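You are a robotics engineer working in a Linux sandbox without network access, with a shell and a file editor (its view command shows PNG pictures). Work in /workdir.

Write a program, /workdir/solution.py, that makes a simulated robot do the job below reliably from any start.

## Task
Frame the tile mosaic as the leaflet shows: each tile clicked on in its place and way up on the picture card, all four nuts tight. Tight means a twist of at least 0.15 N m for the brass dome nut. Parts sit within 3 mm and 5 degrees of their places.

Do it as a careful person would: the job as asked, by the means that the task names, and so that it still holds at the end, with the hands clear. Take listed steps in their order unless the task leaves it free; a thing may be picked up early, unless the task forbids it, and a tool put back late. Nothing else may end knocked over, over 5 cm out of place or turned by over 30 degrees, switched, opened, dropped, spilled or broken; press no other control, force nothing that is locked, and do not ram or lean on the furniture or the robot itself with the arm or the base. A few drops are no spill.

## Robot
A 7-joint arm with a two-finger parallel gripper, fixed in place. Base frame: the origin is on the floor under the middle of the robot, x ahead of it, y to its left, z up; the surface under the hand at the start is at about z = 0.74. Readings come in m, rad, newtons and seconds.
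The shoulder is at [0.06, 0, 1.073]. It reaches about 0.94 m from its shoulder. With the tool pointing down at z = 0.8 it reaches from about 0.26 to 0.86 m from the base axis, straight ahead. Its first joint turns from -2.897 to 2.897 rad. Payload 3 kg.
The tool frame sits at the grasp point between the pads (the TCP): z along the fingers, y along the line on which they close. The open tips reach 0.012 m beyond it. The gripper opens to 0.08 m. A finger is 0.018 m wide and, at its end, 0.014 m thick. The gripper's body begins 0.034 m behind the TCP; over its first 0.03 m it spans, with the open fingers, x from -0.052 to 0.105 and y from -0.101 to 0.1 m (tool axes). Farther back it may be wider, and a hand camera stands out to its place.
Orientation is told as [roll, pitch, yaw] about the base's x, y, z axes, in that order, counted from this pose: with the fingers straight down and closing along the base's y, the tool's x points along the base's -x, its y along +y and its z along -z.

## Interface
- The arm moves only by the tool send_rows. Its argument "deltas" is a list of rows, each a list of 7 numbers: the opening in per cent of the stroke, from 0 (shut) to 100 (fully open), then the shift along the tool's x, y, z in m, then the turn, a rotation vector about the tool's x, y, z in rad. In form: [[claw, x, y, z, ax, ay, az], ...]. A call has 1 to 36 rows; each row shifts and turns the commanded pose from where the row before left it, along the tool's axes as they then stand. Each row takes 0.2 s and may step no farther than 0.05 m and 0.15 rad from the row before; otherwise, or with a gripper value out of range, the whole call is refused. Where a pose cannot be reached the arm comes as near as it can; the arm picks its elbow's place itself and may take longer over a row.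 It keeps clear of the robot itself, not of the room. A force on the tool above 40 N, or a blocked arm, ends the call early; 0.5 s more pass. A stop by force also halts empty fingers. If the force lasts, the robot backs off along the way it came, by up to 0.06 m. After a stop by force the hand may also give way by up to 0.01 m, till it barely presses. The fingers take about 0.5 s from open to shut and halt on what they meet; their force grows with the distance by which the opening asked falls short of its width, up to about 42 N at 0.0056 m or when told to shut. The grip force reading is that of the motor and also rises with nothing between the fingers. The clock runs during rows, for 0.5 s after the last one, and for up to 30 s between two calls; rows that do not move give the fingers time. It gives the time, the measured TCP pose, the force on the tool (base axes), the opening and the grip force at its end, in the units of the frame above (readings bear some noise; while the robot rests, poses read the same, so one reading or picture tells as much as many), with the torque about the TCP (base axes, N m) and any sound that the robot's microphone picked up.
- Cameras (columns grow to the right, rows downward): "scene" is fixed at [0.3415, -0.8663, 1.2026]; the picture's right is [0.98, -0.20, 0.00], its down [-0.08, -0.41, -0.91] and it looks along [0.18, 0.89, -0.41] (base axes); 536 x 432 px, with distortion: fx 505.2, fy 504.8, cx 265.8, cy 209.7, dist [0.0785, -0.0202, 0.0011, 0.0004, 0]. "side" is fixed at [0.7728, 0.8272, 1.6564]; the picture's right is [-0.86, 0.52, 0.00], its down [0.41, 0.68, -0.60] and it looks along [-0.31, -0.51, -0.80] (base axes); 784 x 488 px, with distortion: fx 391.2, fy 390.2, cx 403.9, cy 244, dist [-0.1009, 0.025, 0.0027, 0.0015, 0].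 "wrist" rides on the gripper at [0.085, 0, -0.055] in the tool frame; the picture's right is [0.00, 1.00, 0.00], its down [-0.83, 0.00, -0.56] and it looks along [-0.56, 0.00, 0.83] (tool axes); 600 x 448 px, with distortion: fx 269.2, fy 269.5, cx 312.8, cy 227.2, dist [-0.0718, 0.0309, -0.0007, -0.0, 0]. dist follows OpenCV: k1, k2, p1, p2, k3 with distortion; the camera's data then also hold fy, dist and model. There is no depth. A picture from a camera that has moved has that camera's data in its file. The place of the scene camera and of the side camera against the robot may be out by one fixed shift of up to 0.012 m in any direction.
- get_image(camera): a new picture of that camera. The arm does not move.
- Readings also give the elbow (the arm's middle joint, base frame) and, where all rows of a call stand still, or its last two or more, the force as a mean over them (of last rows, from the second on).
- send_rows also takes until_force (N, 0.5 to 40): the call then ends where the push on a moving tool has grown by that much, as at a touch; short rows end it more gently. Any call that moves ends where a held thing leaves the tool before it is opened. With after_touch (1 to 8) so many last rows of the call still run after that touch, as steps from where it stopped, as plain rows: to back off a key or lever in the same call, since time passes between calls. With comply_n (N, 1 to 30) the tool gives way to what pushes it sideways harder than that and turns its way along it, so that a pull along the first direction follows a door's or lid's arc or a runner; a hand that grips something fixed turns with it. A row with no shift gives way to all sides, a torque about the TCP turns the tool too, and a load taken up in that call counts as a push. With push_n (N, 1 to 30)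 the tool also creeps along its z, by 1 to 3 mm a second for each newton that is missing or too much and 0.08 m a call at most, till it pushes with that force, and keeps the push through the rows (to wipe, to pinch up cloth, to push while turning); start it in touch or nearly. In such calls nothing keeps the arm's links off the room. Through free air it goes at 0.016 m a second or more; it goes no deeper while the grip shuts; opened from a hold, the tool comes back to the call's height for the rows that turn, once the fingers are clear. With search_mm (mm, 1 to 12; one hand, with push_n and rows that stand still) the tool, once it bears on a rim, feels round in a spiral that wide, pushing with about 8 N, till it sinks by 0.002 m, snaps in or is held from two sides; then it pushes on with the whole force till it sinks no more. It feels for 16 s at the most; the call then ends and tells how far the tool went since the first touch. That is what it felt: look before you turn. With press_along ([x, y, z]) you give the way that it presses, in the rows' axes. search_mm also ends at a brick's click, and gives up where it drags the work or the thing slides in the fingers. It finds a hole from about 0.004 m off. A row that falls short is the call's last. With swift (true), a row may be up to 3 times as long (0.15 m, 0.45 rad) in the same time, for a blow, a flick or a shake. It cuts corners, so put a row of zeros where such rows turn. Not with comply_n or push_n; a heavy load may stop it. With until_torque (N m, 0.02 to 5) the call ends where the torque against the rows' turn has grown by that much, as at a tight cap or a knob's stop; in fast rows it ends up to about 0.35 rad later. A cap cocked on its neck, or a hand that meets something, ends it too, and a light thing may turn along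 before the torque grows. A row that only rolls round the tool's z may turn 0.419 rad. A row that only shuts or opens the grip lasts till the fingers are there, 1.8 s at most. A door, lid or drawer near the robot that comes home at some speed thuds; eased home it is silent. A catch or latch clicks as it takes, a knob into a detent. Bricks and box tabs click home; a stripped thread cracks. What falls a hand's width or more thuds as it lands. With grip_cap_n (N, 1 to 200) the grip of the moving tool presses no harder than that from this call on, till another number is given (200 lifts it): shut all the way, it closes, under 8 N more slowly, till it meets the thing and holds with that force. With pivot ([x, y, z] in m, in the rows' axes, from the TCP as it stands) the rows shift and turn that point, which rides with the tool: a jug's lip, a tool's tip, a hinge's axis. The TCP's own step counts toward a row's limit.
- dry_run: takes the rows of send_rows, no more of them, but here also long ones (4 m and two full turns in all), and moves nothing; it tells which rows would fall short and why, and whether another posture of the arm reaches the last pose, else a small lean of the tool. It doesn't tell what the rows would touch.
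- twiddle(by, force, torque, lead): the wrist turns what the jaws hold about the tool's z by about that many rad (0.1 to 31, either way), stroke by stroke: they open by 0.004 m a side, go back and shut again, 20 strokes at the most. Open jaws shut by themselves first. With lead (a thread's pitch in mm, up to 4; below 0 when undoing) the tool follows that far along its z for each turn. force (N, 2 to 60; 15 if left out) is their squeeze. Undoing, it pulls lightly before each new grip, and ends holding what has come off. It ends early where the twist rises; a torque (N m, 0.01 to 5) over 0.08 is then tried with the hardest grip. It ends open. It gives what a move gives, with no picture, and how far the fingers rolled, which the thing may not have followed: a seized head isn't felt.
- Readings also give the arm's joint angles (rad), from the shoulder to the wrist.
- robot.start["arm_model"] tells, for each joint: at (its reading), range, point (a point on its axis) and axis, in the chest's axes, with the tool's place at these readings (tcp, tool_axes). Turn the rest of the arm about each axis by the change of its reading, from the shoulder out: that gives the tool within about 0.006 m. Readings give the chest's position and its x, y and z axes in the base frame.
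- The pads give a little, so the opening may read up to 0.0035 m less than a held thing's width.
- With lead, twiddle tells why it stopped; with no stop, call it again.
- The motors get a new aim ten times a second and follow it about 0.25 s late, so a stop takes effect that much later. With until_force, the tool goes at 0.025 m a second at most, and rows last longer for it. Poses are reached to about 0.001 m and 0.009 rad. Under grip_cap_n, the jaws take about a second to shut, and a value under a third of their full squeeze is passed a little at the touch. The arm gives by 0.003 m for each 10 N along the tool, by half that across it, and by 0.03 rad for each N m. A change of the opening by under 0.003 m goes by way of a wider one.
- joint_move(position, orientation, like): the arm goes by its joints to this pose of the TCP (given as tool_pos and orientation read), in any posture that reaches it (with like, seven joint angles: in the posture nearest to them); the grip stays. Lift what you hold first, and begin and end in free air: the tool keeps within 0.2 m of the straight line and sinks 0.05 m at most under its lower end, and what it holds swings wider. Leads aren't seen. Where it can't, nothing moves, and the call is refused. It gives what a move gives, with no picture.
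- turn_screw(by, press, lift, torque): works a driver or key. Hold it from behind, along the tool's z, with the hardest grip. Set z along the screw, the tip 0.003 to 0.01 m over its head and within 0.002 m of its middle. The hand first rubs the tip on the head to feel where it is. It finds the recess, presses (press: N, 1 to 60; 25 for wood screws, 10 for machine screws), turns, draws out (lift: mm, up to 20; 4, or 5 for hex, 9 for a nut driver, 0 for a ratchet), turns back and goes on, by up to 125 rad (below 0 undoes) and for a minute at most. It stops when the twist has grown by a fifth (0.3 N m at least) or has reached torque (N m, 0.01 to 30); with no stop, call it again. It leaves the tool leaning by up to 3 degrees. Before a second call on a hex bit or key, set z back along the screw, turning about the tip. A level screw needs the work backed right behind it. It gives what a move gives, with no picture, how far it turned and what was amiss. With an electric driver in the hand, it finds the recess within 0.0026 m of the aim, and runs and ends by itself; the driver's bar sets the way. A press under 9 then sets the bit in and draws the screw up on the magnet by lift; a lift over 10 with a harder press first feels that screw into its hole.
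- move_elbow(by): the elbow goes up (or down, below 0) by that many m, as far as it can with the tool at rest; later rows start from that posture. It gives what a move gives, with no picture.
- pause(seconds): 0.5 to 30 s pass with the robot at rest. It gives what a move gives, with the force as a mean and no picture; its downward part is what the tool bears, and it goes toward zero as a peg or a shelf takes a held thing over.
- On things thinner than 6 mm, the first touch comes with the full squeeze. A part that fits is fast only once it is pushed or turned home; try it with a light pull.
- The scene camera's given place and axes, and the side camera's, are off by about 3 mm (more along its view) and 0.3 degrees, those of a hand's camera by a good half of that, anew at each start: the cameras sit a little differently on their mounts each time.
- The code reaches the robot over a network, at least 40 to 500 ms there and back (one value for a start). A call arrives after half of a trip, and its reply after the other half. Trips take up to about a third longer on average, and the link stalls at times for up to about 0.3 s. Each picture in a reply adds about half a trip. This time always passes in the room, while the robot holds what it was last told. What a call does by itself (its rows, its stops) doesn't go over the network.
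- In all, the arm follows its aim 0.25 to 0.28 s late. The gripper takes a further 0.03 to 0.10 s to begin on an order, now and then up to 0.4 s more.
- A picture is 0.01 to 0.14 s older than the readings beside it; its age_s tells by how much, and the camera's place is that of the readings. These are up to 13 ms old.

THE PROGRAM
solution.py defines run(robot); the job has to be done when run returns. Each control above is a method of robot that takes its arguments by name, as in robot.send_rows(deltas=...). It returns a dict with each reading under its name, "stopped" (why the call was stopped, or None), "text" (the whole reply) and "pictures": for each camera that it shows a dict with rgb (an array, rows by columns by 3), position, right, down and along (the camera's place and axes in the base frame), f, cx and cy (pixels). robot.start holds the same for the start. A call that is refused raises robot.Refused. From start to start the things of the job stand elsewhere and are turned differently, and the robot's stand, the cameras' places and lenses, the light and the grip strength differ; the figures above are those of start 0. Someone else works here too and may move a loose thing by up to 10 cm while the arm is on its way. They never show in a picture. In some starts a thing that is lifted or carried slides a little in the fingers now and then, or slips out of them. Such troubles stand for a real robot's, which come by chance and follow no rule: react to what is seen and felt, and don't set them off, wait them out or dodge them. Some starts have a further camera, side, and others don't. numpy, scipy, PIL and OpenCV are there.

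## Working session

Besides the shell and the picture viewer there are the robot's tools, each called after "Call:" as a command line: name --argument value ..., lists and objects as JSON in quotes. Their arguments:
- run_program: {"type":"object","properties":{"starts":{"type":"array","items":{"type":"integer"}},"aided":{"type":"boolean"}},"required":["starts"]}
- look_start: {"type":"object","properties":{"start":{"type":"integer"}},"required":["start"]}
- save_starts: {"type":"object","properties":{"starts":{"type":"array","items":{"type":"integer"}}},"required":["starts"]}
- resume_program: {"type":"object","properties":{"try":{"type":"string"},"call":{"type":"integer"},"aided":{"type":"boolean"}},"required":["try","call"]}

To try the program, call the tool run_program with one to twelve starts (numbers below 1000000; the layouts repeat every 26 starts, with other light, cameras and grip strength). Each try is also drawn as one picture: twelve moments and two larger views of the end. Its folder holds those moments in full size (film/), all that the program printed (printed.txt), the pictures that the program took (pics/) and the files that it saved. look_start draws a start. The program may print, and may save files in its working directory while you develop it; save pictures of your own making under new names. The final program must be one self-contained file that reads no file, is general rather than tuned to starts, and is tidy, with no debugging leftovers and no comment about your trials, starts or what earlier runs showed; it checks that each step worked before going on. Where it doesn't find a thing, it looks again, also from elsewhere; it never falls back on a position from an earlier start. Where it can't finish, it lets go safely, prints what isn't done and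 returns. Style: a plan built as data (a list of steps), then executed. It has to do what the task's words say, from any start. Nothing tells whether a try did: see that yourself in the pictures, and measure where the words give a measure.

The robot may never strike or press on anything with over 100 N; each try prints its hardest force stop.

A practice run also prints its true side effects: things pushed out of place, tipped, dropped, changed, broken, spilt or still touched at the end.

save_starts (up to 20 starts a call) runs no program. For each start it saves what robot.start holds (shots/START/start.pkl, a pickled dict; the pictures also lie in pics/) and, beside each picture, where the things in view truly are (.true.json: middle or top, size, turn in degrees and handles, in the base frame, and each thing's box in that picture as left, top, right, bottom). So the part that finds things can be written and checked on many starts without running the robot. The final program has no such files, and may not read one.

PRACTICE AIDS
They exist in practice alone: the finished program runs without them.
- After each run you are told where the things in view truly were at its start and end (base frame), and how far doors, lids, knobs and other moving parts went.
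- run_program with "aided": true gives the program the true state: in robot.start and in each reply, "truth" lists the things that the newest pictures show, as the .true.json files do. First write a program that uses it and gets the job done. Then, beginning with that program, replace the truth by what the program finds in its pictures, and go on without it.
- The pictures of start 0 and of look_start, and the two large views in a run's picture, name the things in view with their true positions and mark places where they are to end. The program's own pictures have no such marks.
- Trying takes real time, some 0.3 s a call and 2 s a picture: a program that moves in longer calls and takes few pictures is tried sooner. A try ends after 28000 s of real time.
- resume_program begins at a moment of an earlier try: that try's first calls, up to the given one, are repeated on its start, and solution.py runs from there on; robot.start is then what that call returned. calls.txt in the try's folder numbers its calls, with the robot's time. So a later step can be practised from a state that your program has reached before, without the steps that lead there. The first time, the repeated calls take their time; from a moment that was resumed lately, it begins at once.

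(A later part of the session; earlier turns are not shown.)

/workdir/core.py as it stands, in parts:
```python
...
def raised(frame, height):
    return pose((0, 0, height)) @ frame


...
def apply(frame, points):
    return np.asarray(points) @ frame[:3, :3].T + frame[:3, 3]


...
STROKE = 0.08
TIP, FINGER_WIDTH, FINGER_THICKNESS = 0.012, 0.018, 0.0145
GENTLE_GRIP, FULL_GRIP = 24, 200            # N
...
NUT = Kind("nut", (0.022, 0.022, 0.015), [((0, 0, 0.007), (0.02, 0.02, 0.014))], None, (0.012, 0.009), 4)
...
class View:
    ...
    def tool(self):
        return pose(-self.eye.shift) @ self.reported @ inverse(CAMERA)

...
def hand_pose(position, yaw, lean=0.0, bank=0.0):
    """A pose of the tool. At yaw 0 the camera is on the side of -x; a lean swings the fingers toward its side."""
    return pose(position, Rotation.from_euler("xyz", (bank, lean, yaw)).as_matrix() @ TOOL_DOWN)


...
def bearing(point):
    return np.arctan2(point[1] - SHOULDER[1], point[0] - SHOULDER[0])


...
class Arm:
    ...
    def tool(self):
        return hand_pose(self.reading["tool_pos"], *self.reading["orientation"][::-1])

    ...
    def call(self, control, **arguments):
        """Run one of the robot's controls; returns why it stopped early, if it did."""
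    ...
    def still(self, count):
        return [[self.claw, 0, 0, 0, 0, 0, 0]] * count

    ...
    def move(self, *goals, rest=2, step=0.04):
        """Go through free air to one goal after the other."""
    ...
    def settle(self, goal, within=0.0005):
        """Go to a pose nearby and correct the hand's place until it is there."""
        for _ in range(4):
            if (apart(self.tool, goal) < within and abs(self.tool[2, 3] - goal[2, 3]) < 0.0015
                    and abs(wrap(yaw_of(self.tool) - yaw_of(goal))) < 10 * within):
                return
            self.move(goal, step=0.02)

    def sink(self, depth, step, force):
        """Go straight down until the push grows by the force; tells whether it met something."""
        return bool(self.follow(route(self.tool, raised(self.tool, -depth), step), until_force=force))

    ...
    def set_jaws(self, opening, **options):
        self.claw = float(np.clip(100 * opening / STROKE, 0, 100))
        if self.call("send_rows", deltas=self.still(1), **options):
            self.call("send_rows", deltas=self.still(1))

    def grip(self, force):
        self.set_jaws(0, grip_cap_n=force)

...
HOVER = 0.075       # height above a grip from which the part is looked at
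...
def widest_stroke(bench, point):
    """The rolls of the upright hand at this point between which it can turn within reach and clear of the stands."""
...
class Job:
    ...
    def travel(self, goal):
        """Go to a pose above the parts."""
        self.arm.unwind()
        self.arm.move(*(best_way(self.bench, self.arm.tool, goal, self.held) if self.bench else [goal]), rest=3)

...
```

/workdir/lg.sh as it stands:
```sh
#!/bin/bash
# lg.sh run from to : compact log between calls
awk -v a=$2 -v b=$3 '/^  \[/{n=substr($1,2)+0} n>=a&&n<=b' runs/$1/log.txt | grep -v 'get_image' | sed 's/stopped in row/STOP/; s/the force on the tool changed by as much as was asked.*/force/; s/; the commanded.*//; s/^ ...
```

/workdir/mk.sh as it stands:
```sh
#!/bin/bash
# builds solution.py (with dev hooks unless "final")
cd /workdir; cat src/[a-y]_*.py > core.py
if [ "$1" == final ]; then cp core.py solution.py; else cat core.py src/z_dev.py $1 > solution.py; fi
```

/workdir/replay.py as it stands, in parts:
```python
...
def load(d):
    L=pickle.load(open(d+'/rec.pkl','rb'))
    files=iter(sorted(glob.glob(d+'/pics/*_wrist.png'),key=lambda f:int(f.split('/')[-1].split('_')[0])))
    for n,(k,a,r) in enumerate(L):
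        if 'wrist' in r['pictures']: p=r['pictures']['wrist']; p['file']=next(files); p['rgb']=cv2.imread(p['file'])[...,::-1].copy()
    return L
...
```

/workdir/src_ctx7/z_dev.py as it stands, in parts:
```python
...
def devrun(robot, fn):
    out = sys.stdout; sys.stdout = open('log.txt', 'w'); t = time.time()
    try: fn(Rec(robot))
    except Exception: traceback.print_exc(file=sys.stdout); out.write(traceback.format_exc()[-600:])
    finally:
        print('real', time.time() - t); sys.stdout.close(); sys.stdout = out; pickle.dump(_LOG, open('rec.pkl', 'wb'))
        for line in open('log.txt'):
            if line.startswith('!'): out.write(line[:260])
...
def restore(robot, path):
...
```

```bash
cd /workdir && ./lg.sh 038_start232 364 412 200 | cut -c1-210; echo ....; ./lg.sh 038_start214 760 810 200 | cut -c1-210
```

```text
[364] n=4 claw=30.0 sum=[ 1.1 -0.6 33.9] | t 710.1 [0.44 0.3815 0.8319] [0.002 -0.004 -2.265] F [0.21 0.2 -0.28] M [0.01 -0.01 0.01] w 0.0297  
[365] n=4 claw=30.0 sum=[ 0.7 -1.3 21.3] | t 711.5 [0.4394 0.3834 0.8112] [-0.002 0.002 -2.266] F [-0.19 0.03 -0.12] M [0.0 0.01 0.0] w 0.0297  
[366] until_force=6 n=9 claw=30.0 sum=[-0.   0.  24.6] | t 713.9 [0.4385 0.3854 0.7883] [-0.002 0.002 -2.266] F [0.6 0.9 0.9] M [0.0 0.01 0.04] w 0.0297  
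[367] n=1 claw=30.0 sum=[ 0.  0. -0.] | t 714.7 [0.438 0.3853 0.7883] [0.0 0.002 -2.159] F [0.1 -1.1 -0.9] M [0.0 0.04 0.03] w 0.0297  
[368] n=3 claw=30.0 sum=[-1.3  2.6  1.7] | t 715.8 [0.4405 0.3824 0.7863] [0.0 0.004 -2.159] F [-0.31 0.09 0.86] M [0.0 0.01 0.0] w 0.03  
[369] n=3 claw=30.0 sum=[-0.3 -1.1 -0.3] | t 717.0 [0.4394 0.3827 0.7864] [0.002 -0.005 -2.167] F [-0.8 -0.09 0.11] M [-0.01 0.03 -0.01] w 0.0302  
[370] grip_cap_n=24 n=1 claw=0.0 sum=[0. 0. 0.] | t 718.0 [0.4393 0.3829 0.7864] [0.002 -0.005 -2.169] F [1.63 -0.74 1.81] M [-0.01 -0.01 0.01] w 0.0212  
[371] until_torque=0.1 n=18 claw=0.0 sum=[0.  0.  0.8] | t 720.3 [0.4389 0.3826 0.7864] [0.004 -0.002 2.035] F [0.0 -0.1 0.3] M [0.0 -0.02 -0.01] w 0.0212 STOP 9: the torque grew by the amount asked
[372] n=1 claw=30.0 sum=[0. 0. 0.] | t 721.3 [0.439 0.3825 0.7863] [0.003 -0.002 2.04] F [-0.14 0.23 0.44] M [0.01 -0.03 -0.02] w 0.0307  
[373] n=6 claw=30.0 sum=[ 0.   0.  -0.3] | t 723.1 [0.4392 0.3833 0.7875] [0.0 -0.003 -2.157] F [0.0 0.7 0.4] M [-0.01 0.0 -0.02] w 0.0307  
[374] grip_cap_n=24 n=1 claw=0.0 sum=[0. 0. 0.] | t 724.3 [0.4391 0.3825 0.7875] [0.0 -0.004 -2.161] F [-0.37 0.14 0.28] M [0.0 0.0 0.0] w 0.0211  
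[375] grip_cap_n=200 n=1 claw=0.0 sum=[0. 0. 0.] | t 725.0 [0.4391 0.3825 0.7875] [0.0 -0.004 -2.161] F [-0.24 0.53 0.13] M [0.02 -0.01 0.02] w 0.0211  
[376] until_torque=0.2 n=35 claw=0.0 sum=[0.  0.  0.8] | t 732.6 [0.4394 0.3828 0.787] [0.002 0.004 -0.979] F [-1.2 0.6 0.1] M [0.01 0.01 -0.04] w 0.0211  
[377] n=1 claw=30.0 sum=[0. 0. 0.] | t 733.6 [0.4395 0.3828 0.787] [0.002 0.004 -0.979] F [0.09 0.27 -0.21] M [-0.02 -0.01 0.0] w 0.0305  
[378] n=13 claw=30.0 sum=[ 0.   0.  -0.8] | t 736.8 [0.4391 0.3835 0.7877] [-0.005 -0.003 -2.157] F [-0.2 0.0 -0.6] M [-0.02 -0.02 0.0] w 0.0305  
[379] grip_cap_n=24 n=1 claw=0.0 sum=[0. 0. 0.] | t 737.7 [0.4395 0.3831 0.7876] [-0.005 -0.004 -2.161] F [-0.07 0.69 0.11] M [-0.01 -0.04 0.05] w 0.0208  
[380] grip_cap_n=200 n=1 claw=0.0 sum=[0. 0. 0.] | t 738.5 [0.4395 0.3831 0.7876] [-0.005 -0.004 -2.161] F [0.58 1.01 0.27] M [0.0 -0.04 0.03] w 0.0208  
[381] until_torque=0.2 n=35 claw=0.0 sum=[0.  0.  0.8] | t 746.9 [0.4395 0.3827 0.7888] [0.0 0.003 -0.981] F [1.3 -0.6 -0.9] M [0.05 -0.02 -0.01] w 0.0208  
[382] n=1 claw=30.0 sum=[0. 0. 0.] | t 748.6 [0.4395 0.3827 0.7886] [0.0 0.003 -0.981] F [-0.1 -0.26 -1.08] M [-0.01 0.03 -0.02] w 0.0299  
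[383] n=13 claw=30.0 sum=[ 0.   0.  -0.8] | t 751.8 [0.4396 0.3823 0.7902] [0.002 -0.002 -2.156] F [-0.8 -0.2 -0.4] M [0.02 -0.01 0.0] w 0.0299  
[384] n=3 claw=30.0 sum=[ 0.3 -0.4  3.6] | t 753.0 [0.4401 0.3839 0.7861] [-0.009 -0.003 -2.175] F [-0.17 0.07 -0.24] M [0.0 0.0 0.0] w 0.0299  
[385] n=3 claw=30.0 sum=[-1.3  0.1 -0.5] | t 754.2 [0.4384 0.3822 0.7872] [0.002 0.007 -2.161] F [0.07 0.31 -0.1] M [0.0 -0.02 0.02] w 0.0299  
[386] n=3 claw=30.0 sum=[1.  0.5 0.6] | t 755.4 [0.4391 0.3833 0.7863] [0.004 -0.002 -2.161] F [0.09 0.24 -0.04] M [-0.02 -0.02 -0.01] w 0.0299  
[387] grip_cap_n=24 n=1 claw=0.0 sum=[0. 0. 0.] | t 756.3 [0.4392 0.3832 0.7863] [0.004 -0.002 -2.161] F [0.48 0.02 0.26] M [0.01 -0.02 -0.02] w 0.0216  
[388] grip_cap_n=200 n=1 claw=0.0 sum=[0. 0. 0.] | t 757.1 [0.4392 0.3832 0.7863] [0.004 -0.002 -2.161] F [0.61 -0.37 -0.01] M [0.0 0.01 0.0] w 0.0216  
[389] until_torque=0.2 n=35 claw=0.0 sum=[0.  0.  0.8] | t 764.8 [0.4391 0.3826 0.7857] [-0.002 0.002 -0.979] F [-1.4 -0.2 -0.3] M [-0.02 -0.02 0.01] w 0.0213  
[390] n=1 claw=30.0 sum=[0. 0. 0.] | t 765.8 [0.4398 0.3825 0.7858] [-0.004 0.002 -0.977] F [-0.34 -0.16 -0.71] M [0.02 0.02 -0.01] w 0.0302  
[391] n=13 claw=30.0 sum=[ 0.   0.  -0.8] | t 769.0 [0.4391 0.3828 0.7874] [0.004 -0.006 -2.161] F [-1.1 -0.1 0.1] M [0.02 -0.03 0.01] w 0.0302  
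[392] grip_cap_n=24 n=1 claw=0.0 sum=[0. 0. 0.] | t 770.0 [0.4392 0.3828 0.7873] [0.002 -0.005 -2.164] F [0.04 -0.07 -0.09] M [0.01 0.0 0.0] w 0.0211  
[393] grip_cap_n=200 n=1 claw=0.0 sum=[0. 0. 0.] | t 770.8 [0.4392 0.3828 0.7873] [0.002 -0.005 -2.164] F [0.11 0.52 -0.19] M [-0.03 0.04 -0.03] w 0.0211  
[394] until_torque=0.2 n=32 claw=0.0 sum=[0.  0.  0.7] | t 777.7 [0.4397 0.3827 0.7869] [0.0 -0.002 -0.597] F [-1.7 2.1 0.8] M [0.07 0.03 -0.02] w 0.0211  
[395] n=1 claw=30.0 sum=[0. 0. 0.] | t 778.7 [0.4395 0.3818 0.787] [0.002 -0.003 -0.588] F [-0.27 0.61 -0.32] M [-0.01 0.0 0.0] w 0.0303  
[396] n=7 claw=30.0 sum=[ -0.2   0.1 -75. ] | t 780.7 [0.4398 0.3813 0.8621] [-0.003 -0.003 -0.588] F [0.09 -0.23 0.29] M [-0.01 0.01 0.03] w 0.0303  
confirm the bottom left nut 1.0 [0.3636 0.9912 1.9298] [ 0.0355  0.0607 -0.0084]
! tighten the bottom left nut: the nut does not come tight
STEP tighten the bottom left nut 397
[398] n=4 claw=30.0 sum=[ 0.9  1.3 30.5] | t 782.4 [0.4373 0.3818 0.8316] [0.0 0.005 -0.586] F [0.09 0.29 -0.37] M [0.02 0.03 -0.02] w 0.0303  
[399] n=4 claw=30.0 sum=[-1.7  2.1 21. ] | t 783.7 [0.441 0.3829 0.8108] [0.002 -0.002 -0.586] F [0.36 0.27 0.03] M [0.02 0.01 0.0] w 0.0303  
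[400] n=3 claw=30.0 sum=[ 0.9 -0.8  0.2] | t 785.1 [0.4401 0.3833 0.8111] [0.002 -0.002 -0.586] F [-0.1 0.06 0.35] M [0.0 0.01 -0.02] w 0.0303  
[401] until_force=6 n=9 claw=30.0 sum=[ 0.  -0.  24.5] | t 787.5 [0.4406 0.3841 0.7857] [0.002 -0.002 -0.586] F [0.2 -1.1 0.0] M [0.0 -0.03 -0.01] w 0.0303  
[402] n=12 claw=30.0 sum=[ 0.   0.  -0.7] | t 790.5 [0.4409 0.3843 0.7879] [0.005 -0.005 -2.154] F [0.8 0.6 0.7] M [-0.03 -0.02 0.0] w 0.0303  
[403] n=3 claw=30.0 sum=[-1.9 -0.   1.3] | t 791.6 [0.4404 0.383 0.7858] [0.002 0.004 -2.171] F [-0.24 -0.04 0.02] M [0.02 0.01 0.0] w 0.0303  
[404] grip_cap_n=24 n=1 claw=0.0 sum=[0. 0. 0.] | t 792.6 [0.4401 0.3829 0.7858] [-0.005 0.002 -2.171] F [-0.49 1.65 0.04] M [-0.05 -0.07 0.0] w 0.0212  
[405] until_torque=0.1 n=18 claw=0.0 sum=[0.  0.  0.8] | t 796.8 [0.4396 0.3831 0.785] [0.0 0.005 -0.988] F [-0.1 0.0 -0.4] M [-0.04 0.06 0.0] w 0.0212  
[406] n=1 claw=30.0 sum=[0. 0. 0.] | t 797.8 [0.4396 0.3831 0.785] [0.0 0.005 -0.988] F [0.05 -0.08 -0.07] M [0.0 -0.02 -0.02] w 0.0303  
[407] n=13 claw=30.0 sum=[ 0.   0.  -0.8] | t 801.1 [0.4397 0.3828 0.7875] [-0.003 0.007 -2.159] F [-0.1 0.3 0.3] M [0.02 0.0 0.03] w 0.0303  
[408] grip_cap_n=24 n=1 claw=0.0 sum=[0. 0. 0.] | t 802.0 [0.4397 0.3828 0.7873] [-0.004 0.002 -2.161] F [-0.97 -1.38 0.73] M [-0.04 0.03 0.05] w 0.0212  
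[409] until_torque=0.1 n=18 claw=0.0 sum=[0.  0.  0.8] | t 807.1 [0.4402 0.3829 0.7864] [0.003 0.002 -0.979] F [0.1 -0.5 -3.4] M [-0.04 0.05 0.04] w 0.021  
[410] n=1 claw=30.0 sum=[0. 0. 0.] | t 808.9 [0.44 0.3828 0.7872] [0.003 0.002 -0.979] F [-0.27 -0.18 -0.78] M [-0.02 -0.02 0.01] w 0.0301  
[411] n=13 claw=30.0 sum=[ 0.   0.  -0.8] | t 812.0 [0.4401 0.3823 0.7879] [0.0 0.002 -2.156] F [-0.9 0.3 0.1] M [-0.01 -0.01 -0.02] w 0.0301  
[412] grip_cap_n=24 n=1 claw=0.0 sum=[0. 0. 0.] | t 813.0 [0.44 0.3826 0.7881] [0.0 0.002 -2.168] F [0.12 0.83 0.24] M [-0.01 -0.03 0.05] w 0.0207  
....
[760] n=1 claw=30.0 sum=[0. 0. 0.] | t 1819.8 [0.7094 0.3319 0.7849] [0.002 0.002 -1.3] F [0.01 -0.05 0.21] M [-0.01 -0.01 -0.01] w 0.03  
[761] n=13 claw=30.0 sum=[ 0.   0.  -0.8] | t 1823.4 [0.7088 0.3321 0.7865] [0.002 0.005 -2.475] F [-0.5 0.1 -0.4] M [0.02 -0.02 -0.04] w 0.03  
[762] n=3 claw=30.0 sum=[1.4 1.  0. ] | t 1824.7 [0.71 0.3323 0.7866] [0.0 -0.003 -2.487] F [0.12 -0.06 -0.27] M [-0.02 0.01 0.02] w 0.03  
[763] grip_cap_n=24 n=1 claw=0.0 sum=[0. 0. 0.] | t 1826.3 [0.71 0.3327 0.7866] [0.0 -0.003 -2.487] F [-0.24 0.53 0.05] M [-0.03 0.03 0.02] w 0.0207  
[764] grip_cap_n=200 n=1 claw=0.0 sum=[0. 0. 0.] | t 1827.8 [0.71 0.3327 0.7866] [0.0 -0.003 -2.487] F [0.11 0.34 0.19] M [-0.01 0.0 0.03] w 0.0206  
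[765] until_torque=0.2 n=35 claw=0.0 sum=[0.  0.  0.8] | t 1835.5 [0.7108 0.3321 0.7859] [-0.002 0.007 -1.304] F [1.5 4.4 0.2] M [-0.01 -0.02 -0.01] w 0.0206  
[766] n=1 claw=30.0 sum=[0. 0. 0.] | t 1837.1 [0.7109 0.3321 0.7859] [-0.002 0.007 -1.308] F [0.08 0.45 -0.19] M [0.02 -0.02 0.02] w 0.0297  
[767] n=13 claw=30.0 sum=[ 0.   0.  -0.8] | t 1840.4 [0.7098 0.333 0.7881] [0.0 -0.005 -2.469] F [-1.0 0.2 -0.4] M [-0.02 -0.03 0.0] w 0.0297  
[768] n=3 claw=30.0 sum=[0.  1.1 1.6] | t 1841.8 [0.7119 0.3305 0.7864] [0.0 0.004 -2.489] F [0.02 0.25 -0.06] M [0.0 -0.04 0.01] w 0.0297  
[769] n=3 claw=30.0 sum=[-0.1 -2.2 -0.1] | t 1843.2 [0.7107 0.3334 0.7857] [0.0 -0.005 -2.48] F [-0.15 0.21 0.15] M [-0.02 -0.02 0.0] w 0.0297  
[770] n=3 claw=30.0 sum=[-0.9  0.9 -0.8] | t 1844.5 [0.7099 0.3318 0.7868] [0.002 0.004 -2.48] F [0.23 -0.35 -0.18] M [0.01 -0.03 -0.02] w 0.0297  
[771] grip_cap_n=24 n=1 claw=0.0 sum=[0. 0. 0.] | t 1846.2 [0.71 0.3319 0.7869] [0.002 0.004 -2.48] F [-0.03 0.1 0.05] M [-0.01 -0.01 0.01] w 0.0213  
[772] grip_cap_n=200 n=1 claw=0.0 sum=[0. 0. 0.] | t 1847.7 [0.71 0.3319 0.7869] [0.002 0.004 -2.48] F [0.03 0.0 0.05] M [-0.04 -0.04 0.02] w 0.021  
[773] until_torque=0.2 n=35 claw=0.0 sum=[0.  0.  0.8] | t 1855.5 [0.7098 0.3317 0.7863] [0.005 0.007 -1.3] F [-1.0 3.2 0.5] M [0.0 0.01 -0.03] w 0.0209  
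[774] n=1 claw=30.0 sum=[0. 0. 0.] | t 1857.0 [0.7098 0.3318 0.7871] [0.005 0.007 -1.3] F [-0.31 0.86 -1.17] M [0.0 -0.01 0.01] w 0.03  
[775] n=13 claw=30.0 sum=[ 0.   0.  -0.8] | t 1860.5 [0.7101 0.3305 0.7887] [-0.002 0.002 -2.471] F [0.7 -0.1 0.1] M [-0.03 0.02 0.0] w 0.03  
[776] n=3 claw=30.0 sum=[ 1.3 -1.   2.2] | t 1861.9 [0.7102 0.3327 0.7869] [-0.003 0.002 -2.489] F [-0.01 -0.03 -0.48] M [-0.02 -0.03 -0.03] w 0.03  
[777] grip_cap_n=24 n=1 claw=0.0 sum=[0. 0. 0.] | t 1863.7 [0.7101 0.3329 0.7869] [-0.003 0.003 -2.489] F [-0.07 0.22 -0.1] M [0.02 0.01 0.0] w 0.0215  
[778] grip_cap_n=200 n=1 claw=0.0 sum=[0. 0. 0.] | t 1865.2 [0.7101 0.3329 0.7869] [-0.003 0.003 -2.489] F [0.14 0.01 0.12] M [0.01 0.03 0.01] w 0.0211  
[779] until_torque=0.2 n=35 claw=0.0 sum=[0.  0.  0.8] | t 1872.9 [0.7105 0.3336 0.7861] [-0.003 0.0 -1.306] F [0.5 -1.2 0.5] M [-0.03 -0.01 -0.03] w 0.0211  
[780] n=1 claw=30.0 sum=[0. 0. 0.] | t 1874.0 [0.7104 0.334 0.786] [0.002 0.0 -1.303] F [0.14 -0.58 0.13] M [0.0 0.02 -0.04] w 0.0301  
[781] n=13 claw=30.0 sum=[ 0.   0.  -0.8] | t 1877.4 [0.7109 0.333 0.7879] [0.004 0.004 -2.476] F [0.4 -0.5 0.1] M [0.02 0.01 -0.02] w 0.0301  
[782] grip_cap_n=24 n=1 claw=0.0 sum=[0. 0. 0.] | t 1879.2 [0.7109 0.3332 0.7881] [0.002 0.002 -2.482] F [-0.2 0.04 1.03] M [0.03 0.01 0.03] w 0.0211  
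[783] grip_cap_n=200 n=1 claw=0.0 sum=[0. 0. 0.] | t 1880.7 [0.7109 0.3332 0.7881] [0.002 0.004 -2.482] F [-0.26 -0.3 2.62] M [0.03 0.01 -0.02] w 0.0209  
[784] until_torque=0.2 n=32 claw=0.0 sum=[0.  0.  0.7] | t 1887.8 [0.7107 0.3331 0.7874] [0.0 -0.004 -0.902] F [1.1 0.3 -0.5] M [0.02 0.0 -0.02] w 0.0208  
[785] n=1 claw=30.0 sum=[0. 0. 0.] | t 1889.2 [0.7104 0.3333 0.787] [0.0 -0.002 -0.902] F [0.33 0.04 0.09] M [-0.04 -0.01 0.01] w 0.03  
[786] n=7 claw=30.0 sum=[ -0.1  -0.  -75. ] | t 1891.3 [0.7114 0.3338 0.8635] [0.0 -0.002 -0.902] F [-0.25 -0.12 0.13] M [0.0 0.01 0.0] w 0.03  
confirm the top left nut 0.96 [-0.7617  0.0878 -0.0869] [0.6846 0.5778 0.0209]
! tighten the top left nut: the nut does not come tight
STEP tighten the top left nut 787
[788] n=4 claw=30.0 sum=[-0.  -1.6 32. ] | t 1893.4 [0.709 0.3325 0.8319] [0.004 0.005 -0.902] F [0.36 -0.15 -0.35] M [0.0 0.0 -0.01] w 0.03  
[789] n=4 claw=30.0 sum=[-0.6  1.  21.4] | t 1895.0 [0.7103 0.3325 0.8091] [0.002 -0.003 -0.902] F [-0.1 0.21 -0.34] M [-0.03 -0.05 -0.01] w 0.03  
[790] until_force=6 n=8 claw=30.0 sum=[ 0.1 -0.  22.6] | t 1897.3 [0.7107 0.332 0.7871] [0.002 -0.003 -0.902] F [-0.4 0.0 0.2] M [0.01 0.01 0.02] w 0.03  
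[791] n=12 claw=30.0 sum=[ 0.   0.  -0.7] | t 1900.5 [0.7096 0.3327 0.7877] [0.005 -0.002 -2.47] F [-0.4 0.0 0.0] M [0.02 -0.04 0.02] w 0.03  
[792] n=3 claw=30.0 sum=[0.5 0.3 1.2] | t 1901.8 [0.7103 0.332 0.7867] [-0.005 0.0 -2.489] F [-0.19 -0.25 0.3] M [-0.01 -0.02 0.01] w 0.03  
[793] grip_cap_n=24 n=1 claw=0.0 sum=[0. 0. 0.] | t 1903.2 [0.7102 0.3323 0.7868] [-0.005 0.0 -2.489] F [-0.07 0.26 -0.17] M [-0.01 0.01 -0.03] w 0.021  
[794] until_torque=0.1 n=18 claw=0.0 sum=[0.  0.  0.8] | t 1906.8 [0.7114 0.3322 0.7867] [0.004 -0.005 1.26] F [-0.3 0.3 0.3] M [0.07 0.01 0.08] w 0.0209 STOP 11: the torque grew by the amount asked
[795] n=1 claw=30.0 sum=[0. 0. 0.] | t 1907.9 [0.7114 0.3321 0.7866] [0.004 -0.005 1.26] F [-0.15 0.54 0.13] M [-0.03 0.02 -0.04] w 0.0299  
[796] n=7 claw=30.0 sum=[ 0.   0.  -0.4] | t 1910.1 [0.7113 0.3332 0.7877] [-0.003 0.002 -2.473] F [-0.6 -0.2 0.6] M [0.0 0.02 -0.02] w 0.0299  
[797] n=3 claw=30.0 sum=[-1.2 -0.3  1.2] | t 1911.4 [0.7098 0.3325 0.7858] [-0.005 0.0 -2.491] F [-0.03 -0.09 0.17] M [0.01 0.02 -0.02] w 0.0299  
[798] n=3 claw=30.0 sum=[ 0.5  0.1 -0.7] | t 1912.8 [0.7108 0.3326 0.7868] [0.003 -0.002 -2.482] F [0.05 -0.23 -0.17] M [0.01 0.0 0.02] w 0.0299  
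[799] grip_cap_n=24 n=1 claw=0.0 sum=[0. 0. 0.] | t 1914.4 [0.7108 0.3327 0.787] [0.002 -0.002 -2.475] F [0.14 0.12 0.17] M [-0.02 0.0 0.05] w 0.0207  
[800] grip_cap_n=200 n=1 claw=0.0 sum=[0. 0. 0.] | t 1915.9 [0.7108 0.3327 0.787] [0.002 -0.002 -2.475] F [-0.11 -0.05 0.14] M [-0.02 0.04 0.01] w 0.0208  
[801] until_torque=0.2 n=35 claw=0.0 sum=[0.  0.  0.8] | t 1917.2 [0.7112 0.3324 0.7871] [0.0 -0.002 -2.754] F [-0.4 0.7 0.1] M [-0.04 -0.08 -0.09] w 0.0207 STOP 3: the torque grew by the amount asked
[802] n=1 claw=30.0 sum=[0. 0. 0.] | t 1918.6 [0.7109 0.3326 0.7869] [0.0 -0.002 -2.745] F [-0.08 0.23 -0.45] M [-0.01 -0.03 0.0] w 0.0295  
[803] n=1 claw=30.0 sum=[ 0.  0. -0.] | t 1919.5 [0.7114 0.3325 0.7876] [0.002 0.0 -2.478] F [-1.1 0.1 0.1] M [0.01 -0.04 0.03] w 0.0295  
[804] n=3 claw=30.0 sum=[-0.8 -0.9  1.1] | t 1920.8 [0.7101 0.3327 0.7864] [0.0 0.0 -2.48] F [-0.02 -0.18 -0.09] M [-0.04 -0.01 -0.01] w 0.0295  
[805] grip_cap_n=24 n=1 claw=0.0 sum=[0. 0. 0.] | t 1922.7 [0.71 0.3329 0.7865] [0.0 0.0 -2.48] F [0.02 0.11 0.21] M [0.07 0.09 -0.01] w 0.0212  
[806] grip_cap_n=200 n=1 claw=0.0 sum=[0. 0. 0.] | t 1924.1 [0.71 0.3329 0.7865] [0.0 0.0 -2.48] F [-0.02 0.16 0.13] M [-0.08 -0.15 -0.04] w 0.0211  
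[807] until_torque=0.3 n=11 claw=0.0 sum=[0.  0.  0.2] | t 1925.6 [0.7097 0.3332 0.7864] [0.0 -0.002 -2.761] F [1.6 0.3 0.7] M [0.1 0.06 -0.14] w 0.0211 STOP 3: the torque grew by the amount asked
[808] n=1 claw=30.0 sum=[0. 0. 0.] | t 1926.7 [0.7097 0.3332 0.7864] [0.0 -0.002 -2.751] F [0.1 0.01 -0.07] M [-0.03 0.05 0.03] w 0.0298  
[809] n=7 claw=30.0 sum=[ -0.1   0.  -75. ] | t 1928.8 [0.7092 0.3341 0.8615] [0.0 -0.002 -2.751] F [-0.09 -0.34 0.32] M [-0.04 0.02 0.04] w 0.0298  
confirm the top left nut 0.77 [-0.5769  0.4362 -0.4602] [ 0.2019  0.1094 -0.017 ]
STEP look the mosaic over 810
```

```bash
cd /workdir && cat > t60.py <<'E'
import pickle,glob,re,sys,numpy as np
rows=[]
for d in sorted(sum((glob.glob('runs/'+g) for g in sys.argv[1:]),[])):
    try: L=pickle.load(open(d+'/rec.pkl','rb')); log=open(d+'/log.txt').read()
    except Exception: continue
    steps=[(m.group(1),int(m.group(2))) for m in re.finditer(r'^STEP (.*) (\d+)$',log,re.M)]+[('end',len(L))]
    per={}
    for (w,a),(_,b) in zip(steps,steps[1:]):
        if not w.startswith('tighten'): continue
        for i in range(a+1,min(b+1,len(L))):
            k,arg,r=L[i]
            if 'until_torque' in arg:
                j=i-1
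                while 'joint angles' not in L[j][2]: j-=1
                ang=abs(r['joint angles'][6]-L[j][2]['joint angles'][6])
                per.setdefault(w,[]).append((arg['until_torque'],ang,bool(r['stopped']) and r['stopped'],r['moment'][2]))
    for w,s in per.items():
        out=[];acc=0;last=None
        for t,a,st,m in s:
            if last is not None and t!=last and acc: out.append(f'{last}:{acc:.1f}-'); acc=0
            acc+=a; last=t
            if st: out.append(f'{t}:{acc:.1f}'+('S' if 'torque' in st else 'F')); acc=0
        if acc: out.append(f'{last}:{acc:.1f}-')
        rows.append((d[5:],w[12:],sum(a for _,a,_,_ in s),out))
import collections
pat=collections.Counter(' '.join(re.sub(r':[\d.]+','',o) for o in r[3]) for r in rows)
print(len(rows)); [print(v,k) for k,v in pat.most_common()]
print('total turn pct',np.percentile([r[2] for r in rows],[0,5,25,50,75,95,100]))
for r in rows:
    k=' '.join(re.sub(r':[\d.]+','',o) for o in r[3])
    if k!='0.1S 0.2S 0.3S' or r[2]<33 or float(r[3][1][4:-1])>2 or float(r[3][2][4:-1])>.8: print(r[0],r[1],round(r[2],1),*r[3])
E
python3 t60.py '03[4-8]_*'
```

```text
116
78 0.1S 0.2S 0.3S
35 0.1S 0.2S 0.3-
2 0.1S 0.2- 0.1S 0.2S 0.3S
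1 0.1S 0.2- 0.1S 0.2S 0.3-
total turn pct [31.938   32.39775 33.28375 34.071   34.988   36.3325  38.065  ]
035_start134 top right nut 37.2 0.1:35.4S 0.2:0.4S 0.3:1.4-
035_start134 bottom right nut 34.1 0.1:32.7S 0.2:0.2S 0.3:1.2-
035_start134 top left nut 35.8 0.1:34.3S 0.2:0.2S 0.3:1.3-
035_start150 bottom left nut 32.8 0.1:32.5S 0.2:0.2S 0.3:0.1S
037_start208 bottom right nut 32.9 0.1:32.0S 0.2:0.3S 0.3:0.6S
037_start209 bottom left nut 33.7 0.1:31.9S 0.2:0.5S 0.3:1.3-
037_start209 top right nut 34.8 0.1:32.8S 0.2:0.8S 0.3:1.3-
037_start209 bottom right nut 33.2 0.1:31.8S 0.2:0.2S 0.3:1.2-
037_start209 top left nut 36.1 0.1:34.2S 0.2:0.6S 0.3:1.3-
037_start210 bottom left nut 34.0 0.1:32.4S 0.2:0.3S 0.3:1.3-
037_start210 bottom right nut 32.4 0.1:32.1S 0.2:0.1S 0.3:0.2S
037_start211 bottom left nut 34.6 0.1:32.7S 0.2:0.6S 0.3:1.3-
037_start211 top right nut 36.7 0.1:34.8S 0.2:0.6S 0.3:1.4-
037_start211 bottom right nut 34.5 0.1:33.0S 0.2:0.2S 0.3:1.3-
037_start211 top left nut 36.7 0.1:34.9S 0.2:0.4S 0.3:1.4-
037_start213 bottom left nut 35.2 0.1:33.3S 0.2:0.5S 0.3:1.4-
037_start213 top right nut 37.2 0.1:35.3S 0.2:0.4S 0.3:1.4-
037_start213 bottom right nut 34.4 0.1:33.0S 0.2:0.4S 0.3:1.0S
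037_start219 bottom left nut 32.8 0.1:32.2S 0.2:0.1S 0.3:0.5S
037_start219 top right nut 34.8 0.1:33.1S 0.2:0.4S 0.3:1.3-
037_start219 bottom right nut 31.9 0.1:31.8S 0.2:0.0S 0.3:0.1S
037_start220 bottom right nut 32.4 0.1:31.9S 0.2:0.2S 0.3:0.3S
037_start222 bottom left nut 34.1 0.1:32.4S 0.2:0.4S 0.3:1.3-
037_start222 top right nut 34.7 0.1:32.9S 0.2:0.5S 0.3:1.3-
037_start222 bottom right nut 33.3 0.1:32.0S 0.2:0.1S 0.3:1.2-
037_start222 top left nut 35.3 0.1:33.7S 0.2:0.3S 0.3:1.3-
037_start225 bottom left nut 32.9 0.1:32.4S 0.2:0.1S 0.3:0.4S
037_start225 bottom right nut 32.2 0.1:31.8S 0.2:0.3S 0.3:0.1S
037_start227 bottom left nut 32.9 0.1:32.6S 0.2:0.2S 0.3:0.2S
037_start227 bottom right nut 32.1 0.1:31.9S 0.2:0.1S 0.3:0.1S
037_start229 bottom left nut 32.9 0.1:32.5S 0.2:0.2S 0.3:0.2S
037_start229 top right nut 35.9 0.1:34.1S 0.2:0.4S 0.3:1.4-
037_start229 bottom right nut 32.7 0.1:32.2S 0.2:0.2S 0.3:0.3S
037_start230 bottom left nut 35.0 0.1:32.8S 0.2:1.0S 0.3:1.3-
037_start230 top right nut 35.9 0.1:34.5S 0.2:0.1S 0.3:1.3-
037_start230 bottom right nut 34.5 0.1:32.8S 0.2:0.5S 0.3:1.2-
037_start230 top left nut 35.3 0.1:33.7S 0.2:0.3S 0.3:1.3-
038_start212 bottom left nut 32.8 0.1:32.2S 0.2:0.3S 0.3:0.2S
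038_start212 top right nut 35.1 0.1:33.3S 0.2:0.5S 0.3:1.3-
038_start214 top left nut 35.0 0.1:14.0S 0.2:18.3- 0.1:2.3S 0.2:0.2S 0.3:0.3S
038_start215 bottom left nut 34.0 0.1:32.4S 0.2:0.2S 0.3:1.3-
038_start215 bottom right nut 32.1 0.1:31.8S 0.2:0.1S 0.3:0.2S
038_start215 top left nut 35.2 0.1:33.4S 0.2:0.5S 0.3:1.3-
038_start216 bottom right nut 32.5 0.1:31.6S 0.2:0.6S 0.3:0.3S
038_start217 bottom left nut 33.6 0.1:32.2S 0.2:0.1S 0.3:1.3-
038_start217 bottom right nut 32.4 0.1:31.7S 0.2:0.3S 0.3:0.5S
038_start221 bottom right nut 33.0 0.1:32.5S 0.2:0.2S 0.3:0.3S
038_start228 bottom left nut 34.2 0.1:32.7S 0.2:0.2S 0.3:1.3-
038_start228 top right nut 35.7 0.1:34.1S 0.2:0.2S 0.3:1.3-
038_start228 bottom right nut 33.9 0.1:32.4S 0.2:0.3S 0.3:1.3-
038_start228 top left nut 35.6 0.1:33.7S 0.2:0.6S 0.3:1.3-
038_start231 bottom right nut 32.4 0.1:32.0S 0.2:0.2S 0.3:0.2S
038_start232 bottom left nut 33.9 0.1:1.8S 0.2:17.3- 0.1:14.0S 0.2:0.6S 0.3:0.3S
038_start232 top right nut 35.0 0.1:33.5S 0.2:0.2S 0.3:1.3-
038_start232 bottom right nut 34.9 0.1:33.4S 0.2:0.1S 0.3:1.4-
038_start232 top left nut 35.5 0.1:4.6S 0.2:17.9- 0.1:11.5S 0.2:0.2S 0.3:1.3-
038_start233 bottom right nut 32.7 0.1:31.6S 0.2:0.2S 0.3:0.8S
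038_start233 top left nut 35.4 0.1:33.7S 0.2:0.4S 0.3:1.4-
```

```bash
cd /workdir && grep "^STEP" runs/037_start219/log.txt | tail -9; cat > ex26.py <<'E'
def twist_curve(job, place):
    arm, bench = job.arm, job.bench
    axis = apply(bench.board @ place.seat, (0, 0, TIP + 0.003))
    low, high = widest_stroke(bench, axis)
    over = hand_pose(axis, bearing(axis) + (low+high)/2+.3)
    arm.claw = 100 * (NUT.size[1] + 0.008) / STROKE
    job.travel(raised(over, 0.045)); arm.settle(raised(over, 0.024), within=0.001)
    arm.sink(arm.tool[2, 3] - axis[2], 0.003, 6); arm.settle(over, within=.001)
    arm.grip(GENTLE_GRIP); arm.grip(FULL_GRIP)
    a0=arm.reading['joint angles'][6]; out=[]
    for k in range(12):
        arm.call('send_rows', deltas=[[0,0,0,0,0,0,0.03]]+arm.still(2))
        out.append(f"{arm.reading['joint angles'][6]-a0:.2f}:{arm.reading['moment'][2]:.2f}")
    print('!', place.name, *out)
    arm.set_jaws(NUT.size[1] + 0.008); arm.move(raised(arm.tool, HOVER), rest=3, step=0.02)
def fn(robot):
    job,plan=restore(robot,STATE)
    for st in plan:
        if st.what.startswith('tighten'): twist_curve(job, st.place)
def run(robot): devrun(robot,fn)
E
N=$(grep "^STEP look the mosaic" runs/037_start219/log.txt | awk '{print $NF}'); echo $N; (echo "STATE='/workdir/runs/037_start219/state_$N.pkz'"; cat ex26.py) > ex27.py; ./mk.sh ex27.py; tail -3 runs/037_start219/calls.txt
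```

```text
STEP put on the bottom left nut 319
STEP tighten the bottom left nut 332
STEP put on the top right nut 391
STEP tighten the top right nut 408
STEP put on the bottom right nut 463
STEP tighten the bottom right nut 479
STEP put on the top left nut 533
STEP tighten the top left nut 549
STEP look the mosaic over 673
673
675 1544.9 s get_image
676 1547.9 s send_rows
677 1548.4 s get_image
```

Call:
resume_program --try "037_start219" --call 673

```text
start 219: the program ran to its end; ended at 1690 s after 83 calls; force stops 0; side effects: none; picture: runs/039_start219/film.png
truly, at the start (base frame, m): long frame rail middle [0.321, -0.192, 0.75], turned -134.0 degrees; short frame rail middle [0.713, -0.212, 0.75], turned 49.0 degrees; long frame rail middle [0.328, -0.28, 0.75], turned -139.0 degrees; short frame rail middle [0.271, -0.533, 0.75], turned 136.0 degrees; brass dome nut middle [0.623, 0.076, 0.747], turned 142.0 degrees; brass dome nut middle [0.688, 0.117, 0.747], turned -64.0 degrees; brass dome nut middle [0.288, -0.655, 0.747], turned 89.0 degrees; brass dome nut middle [0.027, -0.522, 0.747], turned -51.0 degrees; red poured tile middle [0.12, -0.517, 0.746], turned 125.0 degrees; orange poured tile middle [0.688, -0.124, 0.746], turned -154.0 degrees; yellow poured tile middle [0.252, -0.806, 0.746], turned -169.0 degrees; green poured tile middle [0.529, -0.108, 0.746], turned 96.0 degrees; teal poured tile middle [0.867, -0.013, 0.746], turned -131.0 degrees; purple poured tile middle [0.207, -0.696, 0.746], turned -13.0 degrees; pink poured tile middle [0.769, -0.058, 0.746], turned 77.0 degrees; white poured tile middle [0.061, -0.436, 0.746], turned -69.0 degrees
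truly, at the end (base frame, m): long frame rail middle [0.504, -0.43, 0.762], turned -134.0 degrees; short frame rail middle [0.571, -0.239, 0.762], turned -44.0 degrees; long frame rail middle [0.381, -0.311, 0.762], turned -134.0 degrees; short frame rail middle [0.313, -0.502, 0.762], turned 136.0 degrees; brass dome nut middle [0.511, -0.18, 0.779], turned 95.0 degrees; brass dome nut middle [0.632, -0.299, 0.779], turned -127.0 degrees; brass dome nut middle [0.374, -0.562, 0.779], turned 53.0 degrees; brass dome nut middle [0.253, -0.443, 0.779], turned -51.0 degrees; red poured tile middle [0.558, -0.3, 0.764], turned -134.0 degrees; orange poured tile middle [0.512, -0.347, 0.764], turned -134.0 degrees; yellow poured tile middle [0.466, -0.394, 0.764], turned -134.0 degrees; green poured tile middle [0.42, -0.441, 0.764], turned -134.0 degrees; teal poured tile middle [0.374, -0.488, 0.764], turned -134.0 degrees; purple poured tile middle [0.511, -0.253, 0.764], turned -135.0 degrees; pink poured tile middle [0.465, -0.301, 0.764], turned -134.0 degrees; white poured tile middle [0.419, -0.348, 0.764], turned -135.0 degrees
! the bottom left nut 0.02:0.09 0.04:0.13 0.07:0.08 0.10:0.07 0.12:0.02 0.15:0.05 0.17:0.00 0.20:-0.03 0.22:0.08 0.25:0.11 0.27:0.15 0.29:0.17
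! the top right nut 0.02:0.15 0.05:0.26 0.07:0.16 0.10:0.13 0.13:0.19 0.16:0.17 0.18:0.06 0.21:0.08 0.24:0.04 0.26:0.05 0.29:-0.03 0.31:-0.09
! the bottom right nut 0.03:0.12 0.05:0.15 0.07:0.21 0.10:0.12 0.12:0.25 0.15:0.17 0.18:0.22 0.20:0.25 0.23:0.13 0.25:0.20 0.28:0.07 0.30:0.06
! the top left nut 0.02:0.08 0.05:0.01 0.08:0.06 0.11:-0.05 0.13:0.04 0.15:0.19 0.18:0.16 0.21:0.14 0.23:0.34 0.25:0.15 0.29:0.07 0.31:0.27
```

```bash
cd /workdir; ./lg.sh 039_start219 1 45 200 | cut -c1-200; python3 - <<'E'
import pickle
L=pickle.load(open('/workdir/runs/039_start219/rec.pkl','rb'))
print(L[12][2]['text'])
E
```

```text
[1] n=12 claw=30.0 sum=[108.4 121.3  31.9] | t 1545.5 [0.5097 -0.1799 0.8301] [0.002 0.003 0.703] F [-0.13 0.26 0.26] M [-0.02 0.0 0.02] w 0.0296  
[2] n=3 claw=30.0 sum=[-0.5 -0.3 19.2] | t 1547.1 [0.5093 -0.1805 0.8113] [-0.005 -0.007 0.703] F [0.27 0.18 -0.06] M [0.04 0.01 0.02] w 0.0296  
[3] n=3 claw=30.0 sum=[-1.1 -0.1  0.4] | t 1548.6 [0.5107 -0.1799 0.8115] [0.002 0.004 0.695] F [0.09 0.08 -0.06] M [0.01 0.04 0.01] w 0.0296  
[4] until_force=6 n=9 claw=30.0 sum=[-0.1 -0.  24.6] | t 1551.4 [0.5098 -0.1795 0.7869] [0.002 0.005 0.695] F [0.6 -0.2 -0.7] M [0.0 0.02 0.0] w 0.0296  
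[5] grip_cap_n=24 n=1 claw=0.0 sum=[0. 0. 0.] | t 1553.5 [0.5103 -0.18 0.787] [0.0 0.004 0.695] F [1.08 -2.44 0.01] M [0.06 0.02 0.07] w 0.0209  
[6] grip_cap_n=200 n=1 claw=0.0 sum=[0. 0. 0.] | t 1555.2 [0.5103 -0.18 0.787] [0.0 0.005 0.695] F [-0.7 -2.52 0.12] M [-0.09 -0.03 0.01] w 0.0209  
[7] n=3 claw=0.0 sum=[0. 0. 0.] | t 1556.7 [0.5103 -0.18 0.7871] [0.0 0.005 0.674] F [0.07 -0.36 0.37] M [-0.04 0.01 0.09] w 0.0209  
[8] n=3 claw=0.0 sum=[0. 0. 0.] | t 1558.2 [0.5103 -0.18 0.7871] [0.0 0.003 0.646] F [2.1 -1.39 -0.01] M [0.05 0.02 0.13] w 0.0209  
[9] n=3 claw=0.0 sum=[0. 0. 0.] | t 1559.8 [0.5105 -0.1798 0.7871] [0.0 0.005 0.611] F [-0.29 -2.56 0.05] M [0.1 0.09 0.08] w 0.0209  
[10] n=3 claw=0.0 sum=[0. 0. 0.] | t 1561.3 [0.5107 -0.1797 0.7871] [0.0 0.005 0.579] F [0.32 -0.59 0.26] M [0.03 0.04 0.07] w 0.0209  
[11] n=3 claw=0.0 sum=[0. 0. 0.] | t 1562.9 [0.5107 -0.1797 0.7871] [0.0 0.003 0.548] F [2.02 -1.27 0.08] M [0.13 0.14 0.02] w 0.0206  
[12] n=3 claw=0.0 sum=[0. 0. 0.] | t 1564.4 [0.5108 -0.1797 0.7871] [0.0 0.003 0.519] F [1.89 -3.7 0.09] M [-0.1 -0.03 0.05] w 0.0206  
[13] n=3 claw=0.0 sum=[0. 0. 0.] | t 1566.0 [0.5113 -0.1794 0.7871] [-0.002 0.004 0.49] F [1.97 -3.81 0.22] M [0.07 0.15 0.0] w 0.0206  
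[14] n=3 claw=0.0 sum=[0. 0. 0.] | t 1567.6 [0.5112 -0.1795 0.7871] [-0.002 0.003 0.459] F [2.4 -1.84 -0.07] M [0.16 0.12 -0.03] w 0.0205  
[15] n=3 claw=0.0 sum=[0. 0. 0.] | t 1569.1 [0.5111 -0.1796 0.7871] [0.0 0.005 0.427] F [2.74 -1.23 -0.04] M [-0.09 -0.08 0.08] w 0.0205  
[16] n=3 claw=0.0 sum=[0. 0. 0.] | t 1570.7 [0.511 -0.1797 0.7871] [0.0 0.005 0.395] F [0.27 -0.43 -0.2] M [0.05 -0.01 0.11] w 0.0204  
[17] n=3 claw=0.0 sum=[0. 0. 0.] | t 1572.2 [0.5109 -0.1797 0.7871] [0.0 0.003 0.37] F [2.04 -2.27 -0.07] M [-0.11 -0.02 0.15] w 0.0204  
[18] n=3 claw=0.0 sum=[0. 0. 0.] | t 1573.7 [0.5109 -0.1797 0.7871] [-0.002 0.002 0.345] F [1.49 -2.51 1.88] M [-0.15 -0.02 0.17] w 0.0204  
! the bottom left nut 0.02:0.09 0.04:0.13 0.07:0.08 0.10:0.07 0.12:0.02 0.15:0.05 0.17:0.00 0.20:-0.03 0.22:0.08 0.25:0.11 0.27:0.15 0.29:0.17
[19] n=1 claw=30.0 sum=[0. 0. 0.] | t 1575.1 [0.5108 -0.1792 0.7868] [0.005 0.007 0.335] F [0.3 -0.46 0.28] M [0.01 -0.02 0.01] w 0.0297  
[20] n=7 claw=30.0 sum=[  0.5   0.4 -75. ] | t 1577.4 [0.5089 -0.1795 0.8629] [0.003 0.005 0.335] F [-0.12 0.29 0.07] M [0.02 -0.01 0.01] w 0.0297  
[21] n=14 claw=30.0 sum=[ 191.2 -355.1   31.2] | t 1581.2 [0.3799 -0.5643 0.8308] [0.0 -0.002 0.023] F [-0.23 -0.36 -0.33] M [0.03 0.0 -0.01] w 0.0297  
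[22] n=4 claw=30.0 sum=[ 4.2  2.1 20.1] | t 1583.0 [0.3741 -0.5611 0.8104] [0.0 -0.002 0.023] F [0.14 0.18 -0.35] M [0.0 0.04 -0.02] w 0.0297  
[23] n=3 claw=30.0 sum=[-1.6 -1.2 -0.3] | t 1584.5 [0.3753 -0.5623 0.8104] [0.0 -0.002 0.023] F [0.02 -0.02 -0.04] M [0.01 0.03 0.02] w 0.0297  
[24] until_force=6 n=8 claw=30.0 sum=[ 0.   0.  23.7] | t 1587.1 [0.3753 -0.5619 0.7873] [0.0 -0.002 0.023] F [-0.2 -0.7 0.1] M [-0.02 -0.02 0.0] w 0.0297  
[25] grip_cap_n=24 n=1 claw=0.0 sum=[0. 0. 0.] | t 1589.2 [0.3751 -0.5618 0.7873] [0.0 -0.002 0.017] F [-0.34 0.4 -0.07] M [0.08 -0.03 -0.01] w 0.021  
[26] grip_cap_n=200 n=1 claw=0.0 sum=[0. 0. 0.] | t 1590.9 [0.3751 -0.5618 0.7873] [0.0 -0.002 0.019] F [-0.1 -0.06 0.25] M [0.17 0.01 0.16] w 0.0208  
[27] n=3 claw=0.0 sum=[0. 0. 0.] | t 1592.4 [0.3751 -0.5618 0.7872] [0.0 -0.002 -0.003] F [0.29 0.21 0.38] M [0.18 -0.02 0.15] w 0.021  
[28] n=3 claw=0.0 sum=[0. 0. 0.] | t 1594.0 [0.3752 -0.5617 0.7872] [0.0 -0.002 -0.037] F [-0.5 -2.68 -0.02] M [0.1 0.02 0.26] w 0.0211  
[29] n=3 claw=0.0 sum=[0. 0. 0.] | t 1595.5 [0.3754 -0.5615 0.7872] [-0.002 -0.002 -0.063] F [-1.66 -3.81 0.13] M [-0.04 -0.04 0.16] w 0.021  
[30] n=3 claw=0.0 sum=[0. 0. 0.] | t 1597.2 [0.3754 -0.5614 0.7872] [-0.002 0.0 -0.096] F [0.92 -3.65 0.03] M [-0.03 -0.04 0.13] w 0.021  
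[31] n=3 claw=0.0 sum=[0. 0. 0.] | t 1598.7 [0.3754 -0.5615 0.7872] [-0.002 0.0 -0.129] F [0.01 -1.27 0.52] M [0.07 0.0 0.19] w 0.021  
[32] n=3 claw=0.0 sum=[0. 0. 0.] | t 1600.3 [0.3753 -0.5615 0.7872] [0.0 0.0 -0.157] F [-0.08 -0.54 0.16] M [0.12 -0.02 0.17] w 0.021  
[33] n=3 claw=0.0 sum=[0. 0. 0.] | t 1601.8 [0.3752 -0.5615 0.7872] [0.0 0.0 -0.19] F [-0.58 0.01 0.19] M [-0.14 0.01 0.06] w 0.021  
[34] n=3 claw=0.0 sum=[0. 0. 0.] | t 1603.3 [0.3752 -0.5616 0.7872] [0.0 -0.002 -0.218] F [-0.23 -0.21 0.31] M [0.04 -0.02 0.08] w 0.0208  
[35] n=3 claw=0.0 sum=[0. 0. 0.] | t 1604.9 [0.3752 -0.5616 0.7872] [0.0 -0.002 -0.248] F [-0.16 -0.56 0.29] M [-0.15 -0.02 0.04] w 0.0208  
[36] n=3 claw=0.0 sum=[0. 0. 0.] | t 1606.6 [0.3752 -0.5616 0.7872] [0.0 0.0 -0.281] F [0.14 -0.82 -0.09] M [0.13 -0.02 0.05] w 0.0206  
[37] n=3 claw=0.0 sum=[0. 0. 0.] | t 1608.2 [0.3752 -0.5617 0.7872] [0.0 -0.002 -0.311] F [0.06 0.17 0.08] M [-0.14 0.0 -0.03] w 0.0206  
[38] n=3 claw=0.0 sum=[0. 0. 0.] | t 1609.8 [0.3751 -0.5618 0.7872] [0.0 -0.002 -0.341] F [0.56 0.08 0.2] M [-0.19 -0.02 -0.09] w 0.0205  
! the top right nut 0.02:0.15 0.05:0.26 0.07:0.16 0.10:0.13 0.13:0.19 0.16:0.17 0.18:0.06 0.21:0.08 0.24:0.04 0.26:0.05 0.29:-0.03 0.31:-0.09
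[39] n=1 claw=30.0 sum=[0. 0. 0.] | t 1611.1 [0.3759 -0.5609 0.7873] [0.0 -0.002 -0.341] F [-0.15 0.01 -0.06] M [0.0 0.0 0.0] w 0.0294  
[40] n=7 claw=30.0 sum=[ -0.1   0.  -75. ] | t 1613.4 [0.3756 -0.5615 0.8628] [0.0 -0.002 -0.341] F [-0.25 0.02 0.22] M [0.01 -0.03 0.03] w 0.0294  
[41] n=8 claw=30.0 sum=[145.2  86.3  30.9] | t 1616.0 [0.2539 -0.4433 0.8314] [0.004 0.003 -0.08] F [-0.49 0.36 -0.21] M [0.04 -0.02 -0.01] w 0.0294  
[42] n=4 claw=30.0 sum=[ 0.  -0.6 20.7] | t 1617.8 [0.253 -0.4437 0.8104] [-0.007 0.0 -0.078] F [0.02 -0.27 -0.05] M [0.02 -0.01 -0.02] w 0.0294  
[43] until_force=6 n=8 claw=30.0 sum=[ 0.   0.2 23.7] | t 1620.3 [0.2523 -0.4438 0.7865] [-0.007 0.0 -0.078] F [0.2 -0.6 -0.5] M [0.02 0.03 0.03] w 0.0294  
[44] n=3 claw=30.0 sum=[-1.5  0.1 -0.2] | t 1621.9 [0.2548 -0.444 0.7867] [0.005 0.004 -0.079] F [0.4 -0.07 -0.51] M [-0.04 0.03 0.03] w 0.0294  
[45] n=3 claw=30.0 sum=[ 1.   0.1 -0. ] | t 1623.4 [0.2539 -0.4436 0.7869] [0.0 -0.003 -0.078] F [0.07 0.05 -0.14] M [-0.01 0.01 -0.01] w 0.0294  
t: 1564.4
tool_pos: [0.5108, -0.1797, 0.7871]
orientation: [0.0, 0.003, 0.519]
force: [2.0, -3.6, 0.0]
mean force: [1.89, -3.7, 0.09]
moment: [-0.1, -0.03, 0.05]
width: 0.0206
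grip_force: 32.1
joint angles: [-0.445, 0.398, 0.054, 2.423, -0.077, 0.325, -0.84]
elbow: [0.2412, -0.0797, 1.3322]
joints allow a turn about the tool's z of: [3.665, -3.491]
chest position: [0.0003, 0.0, 1.073]
chest axes: [[1.0, 0.0, -0.0001], [0.0, 1.0, 0.0001], [0.0001, -0.0001, 1.0]]
```

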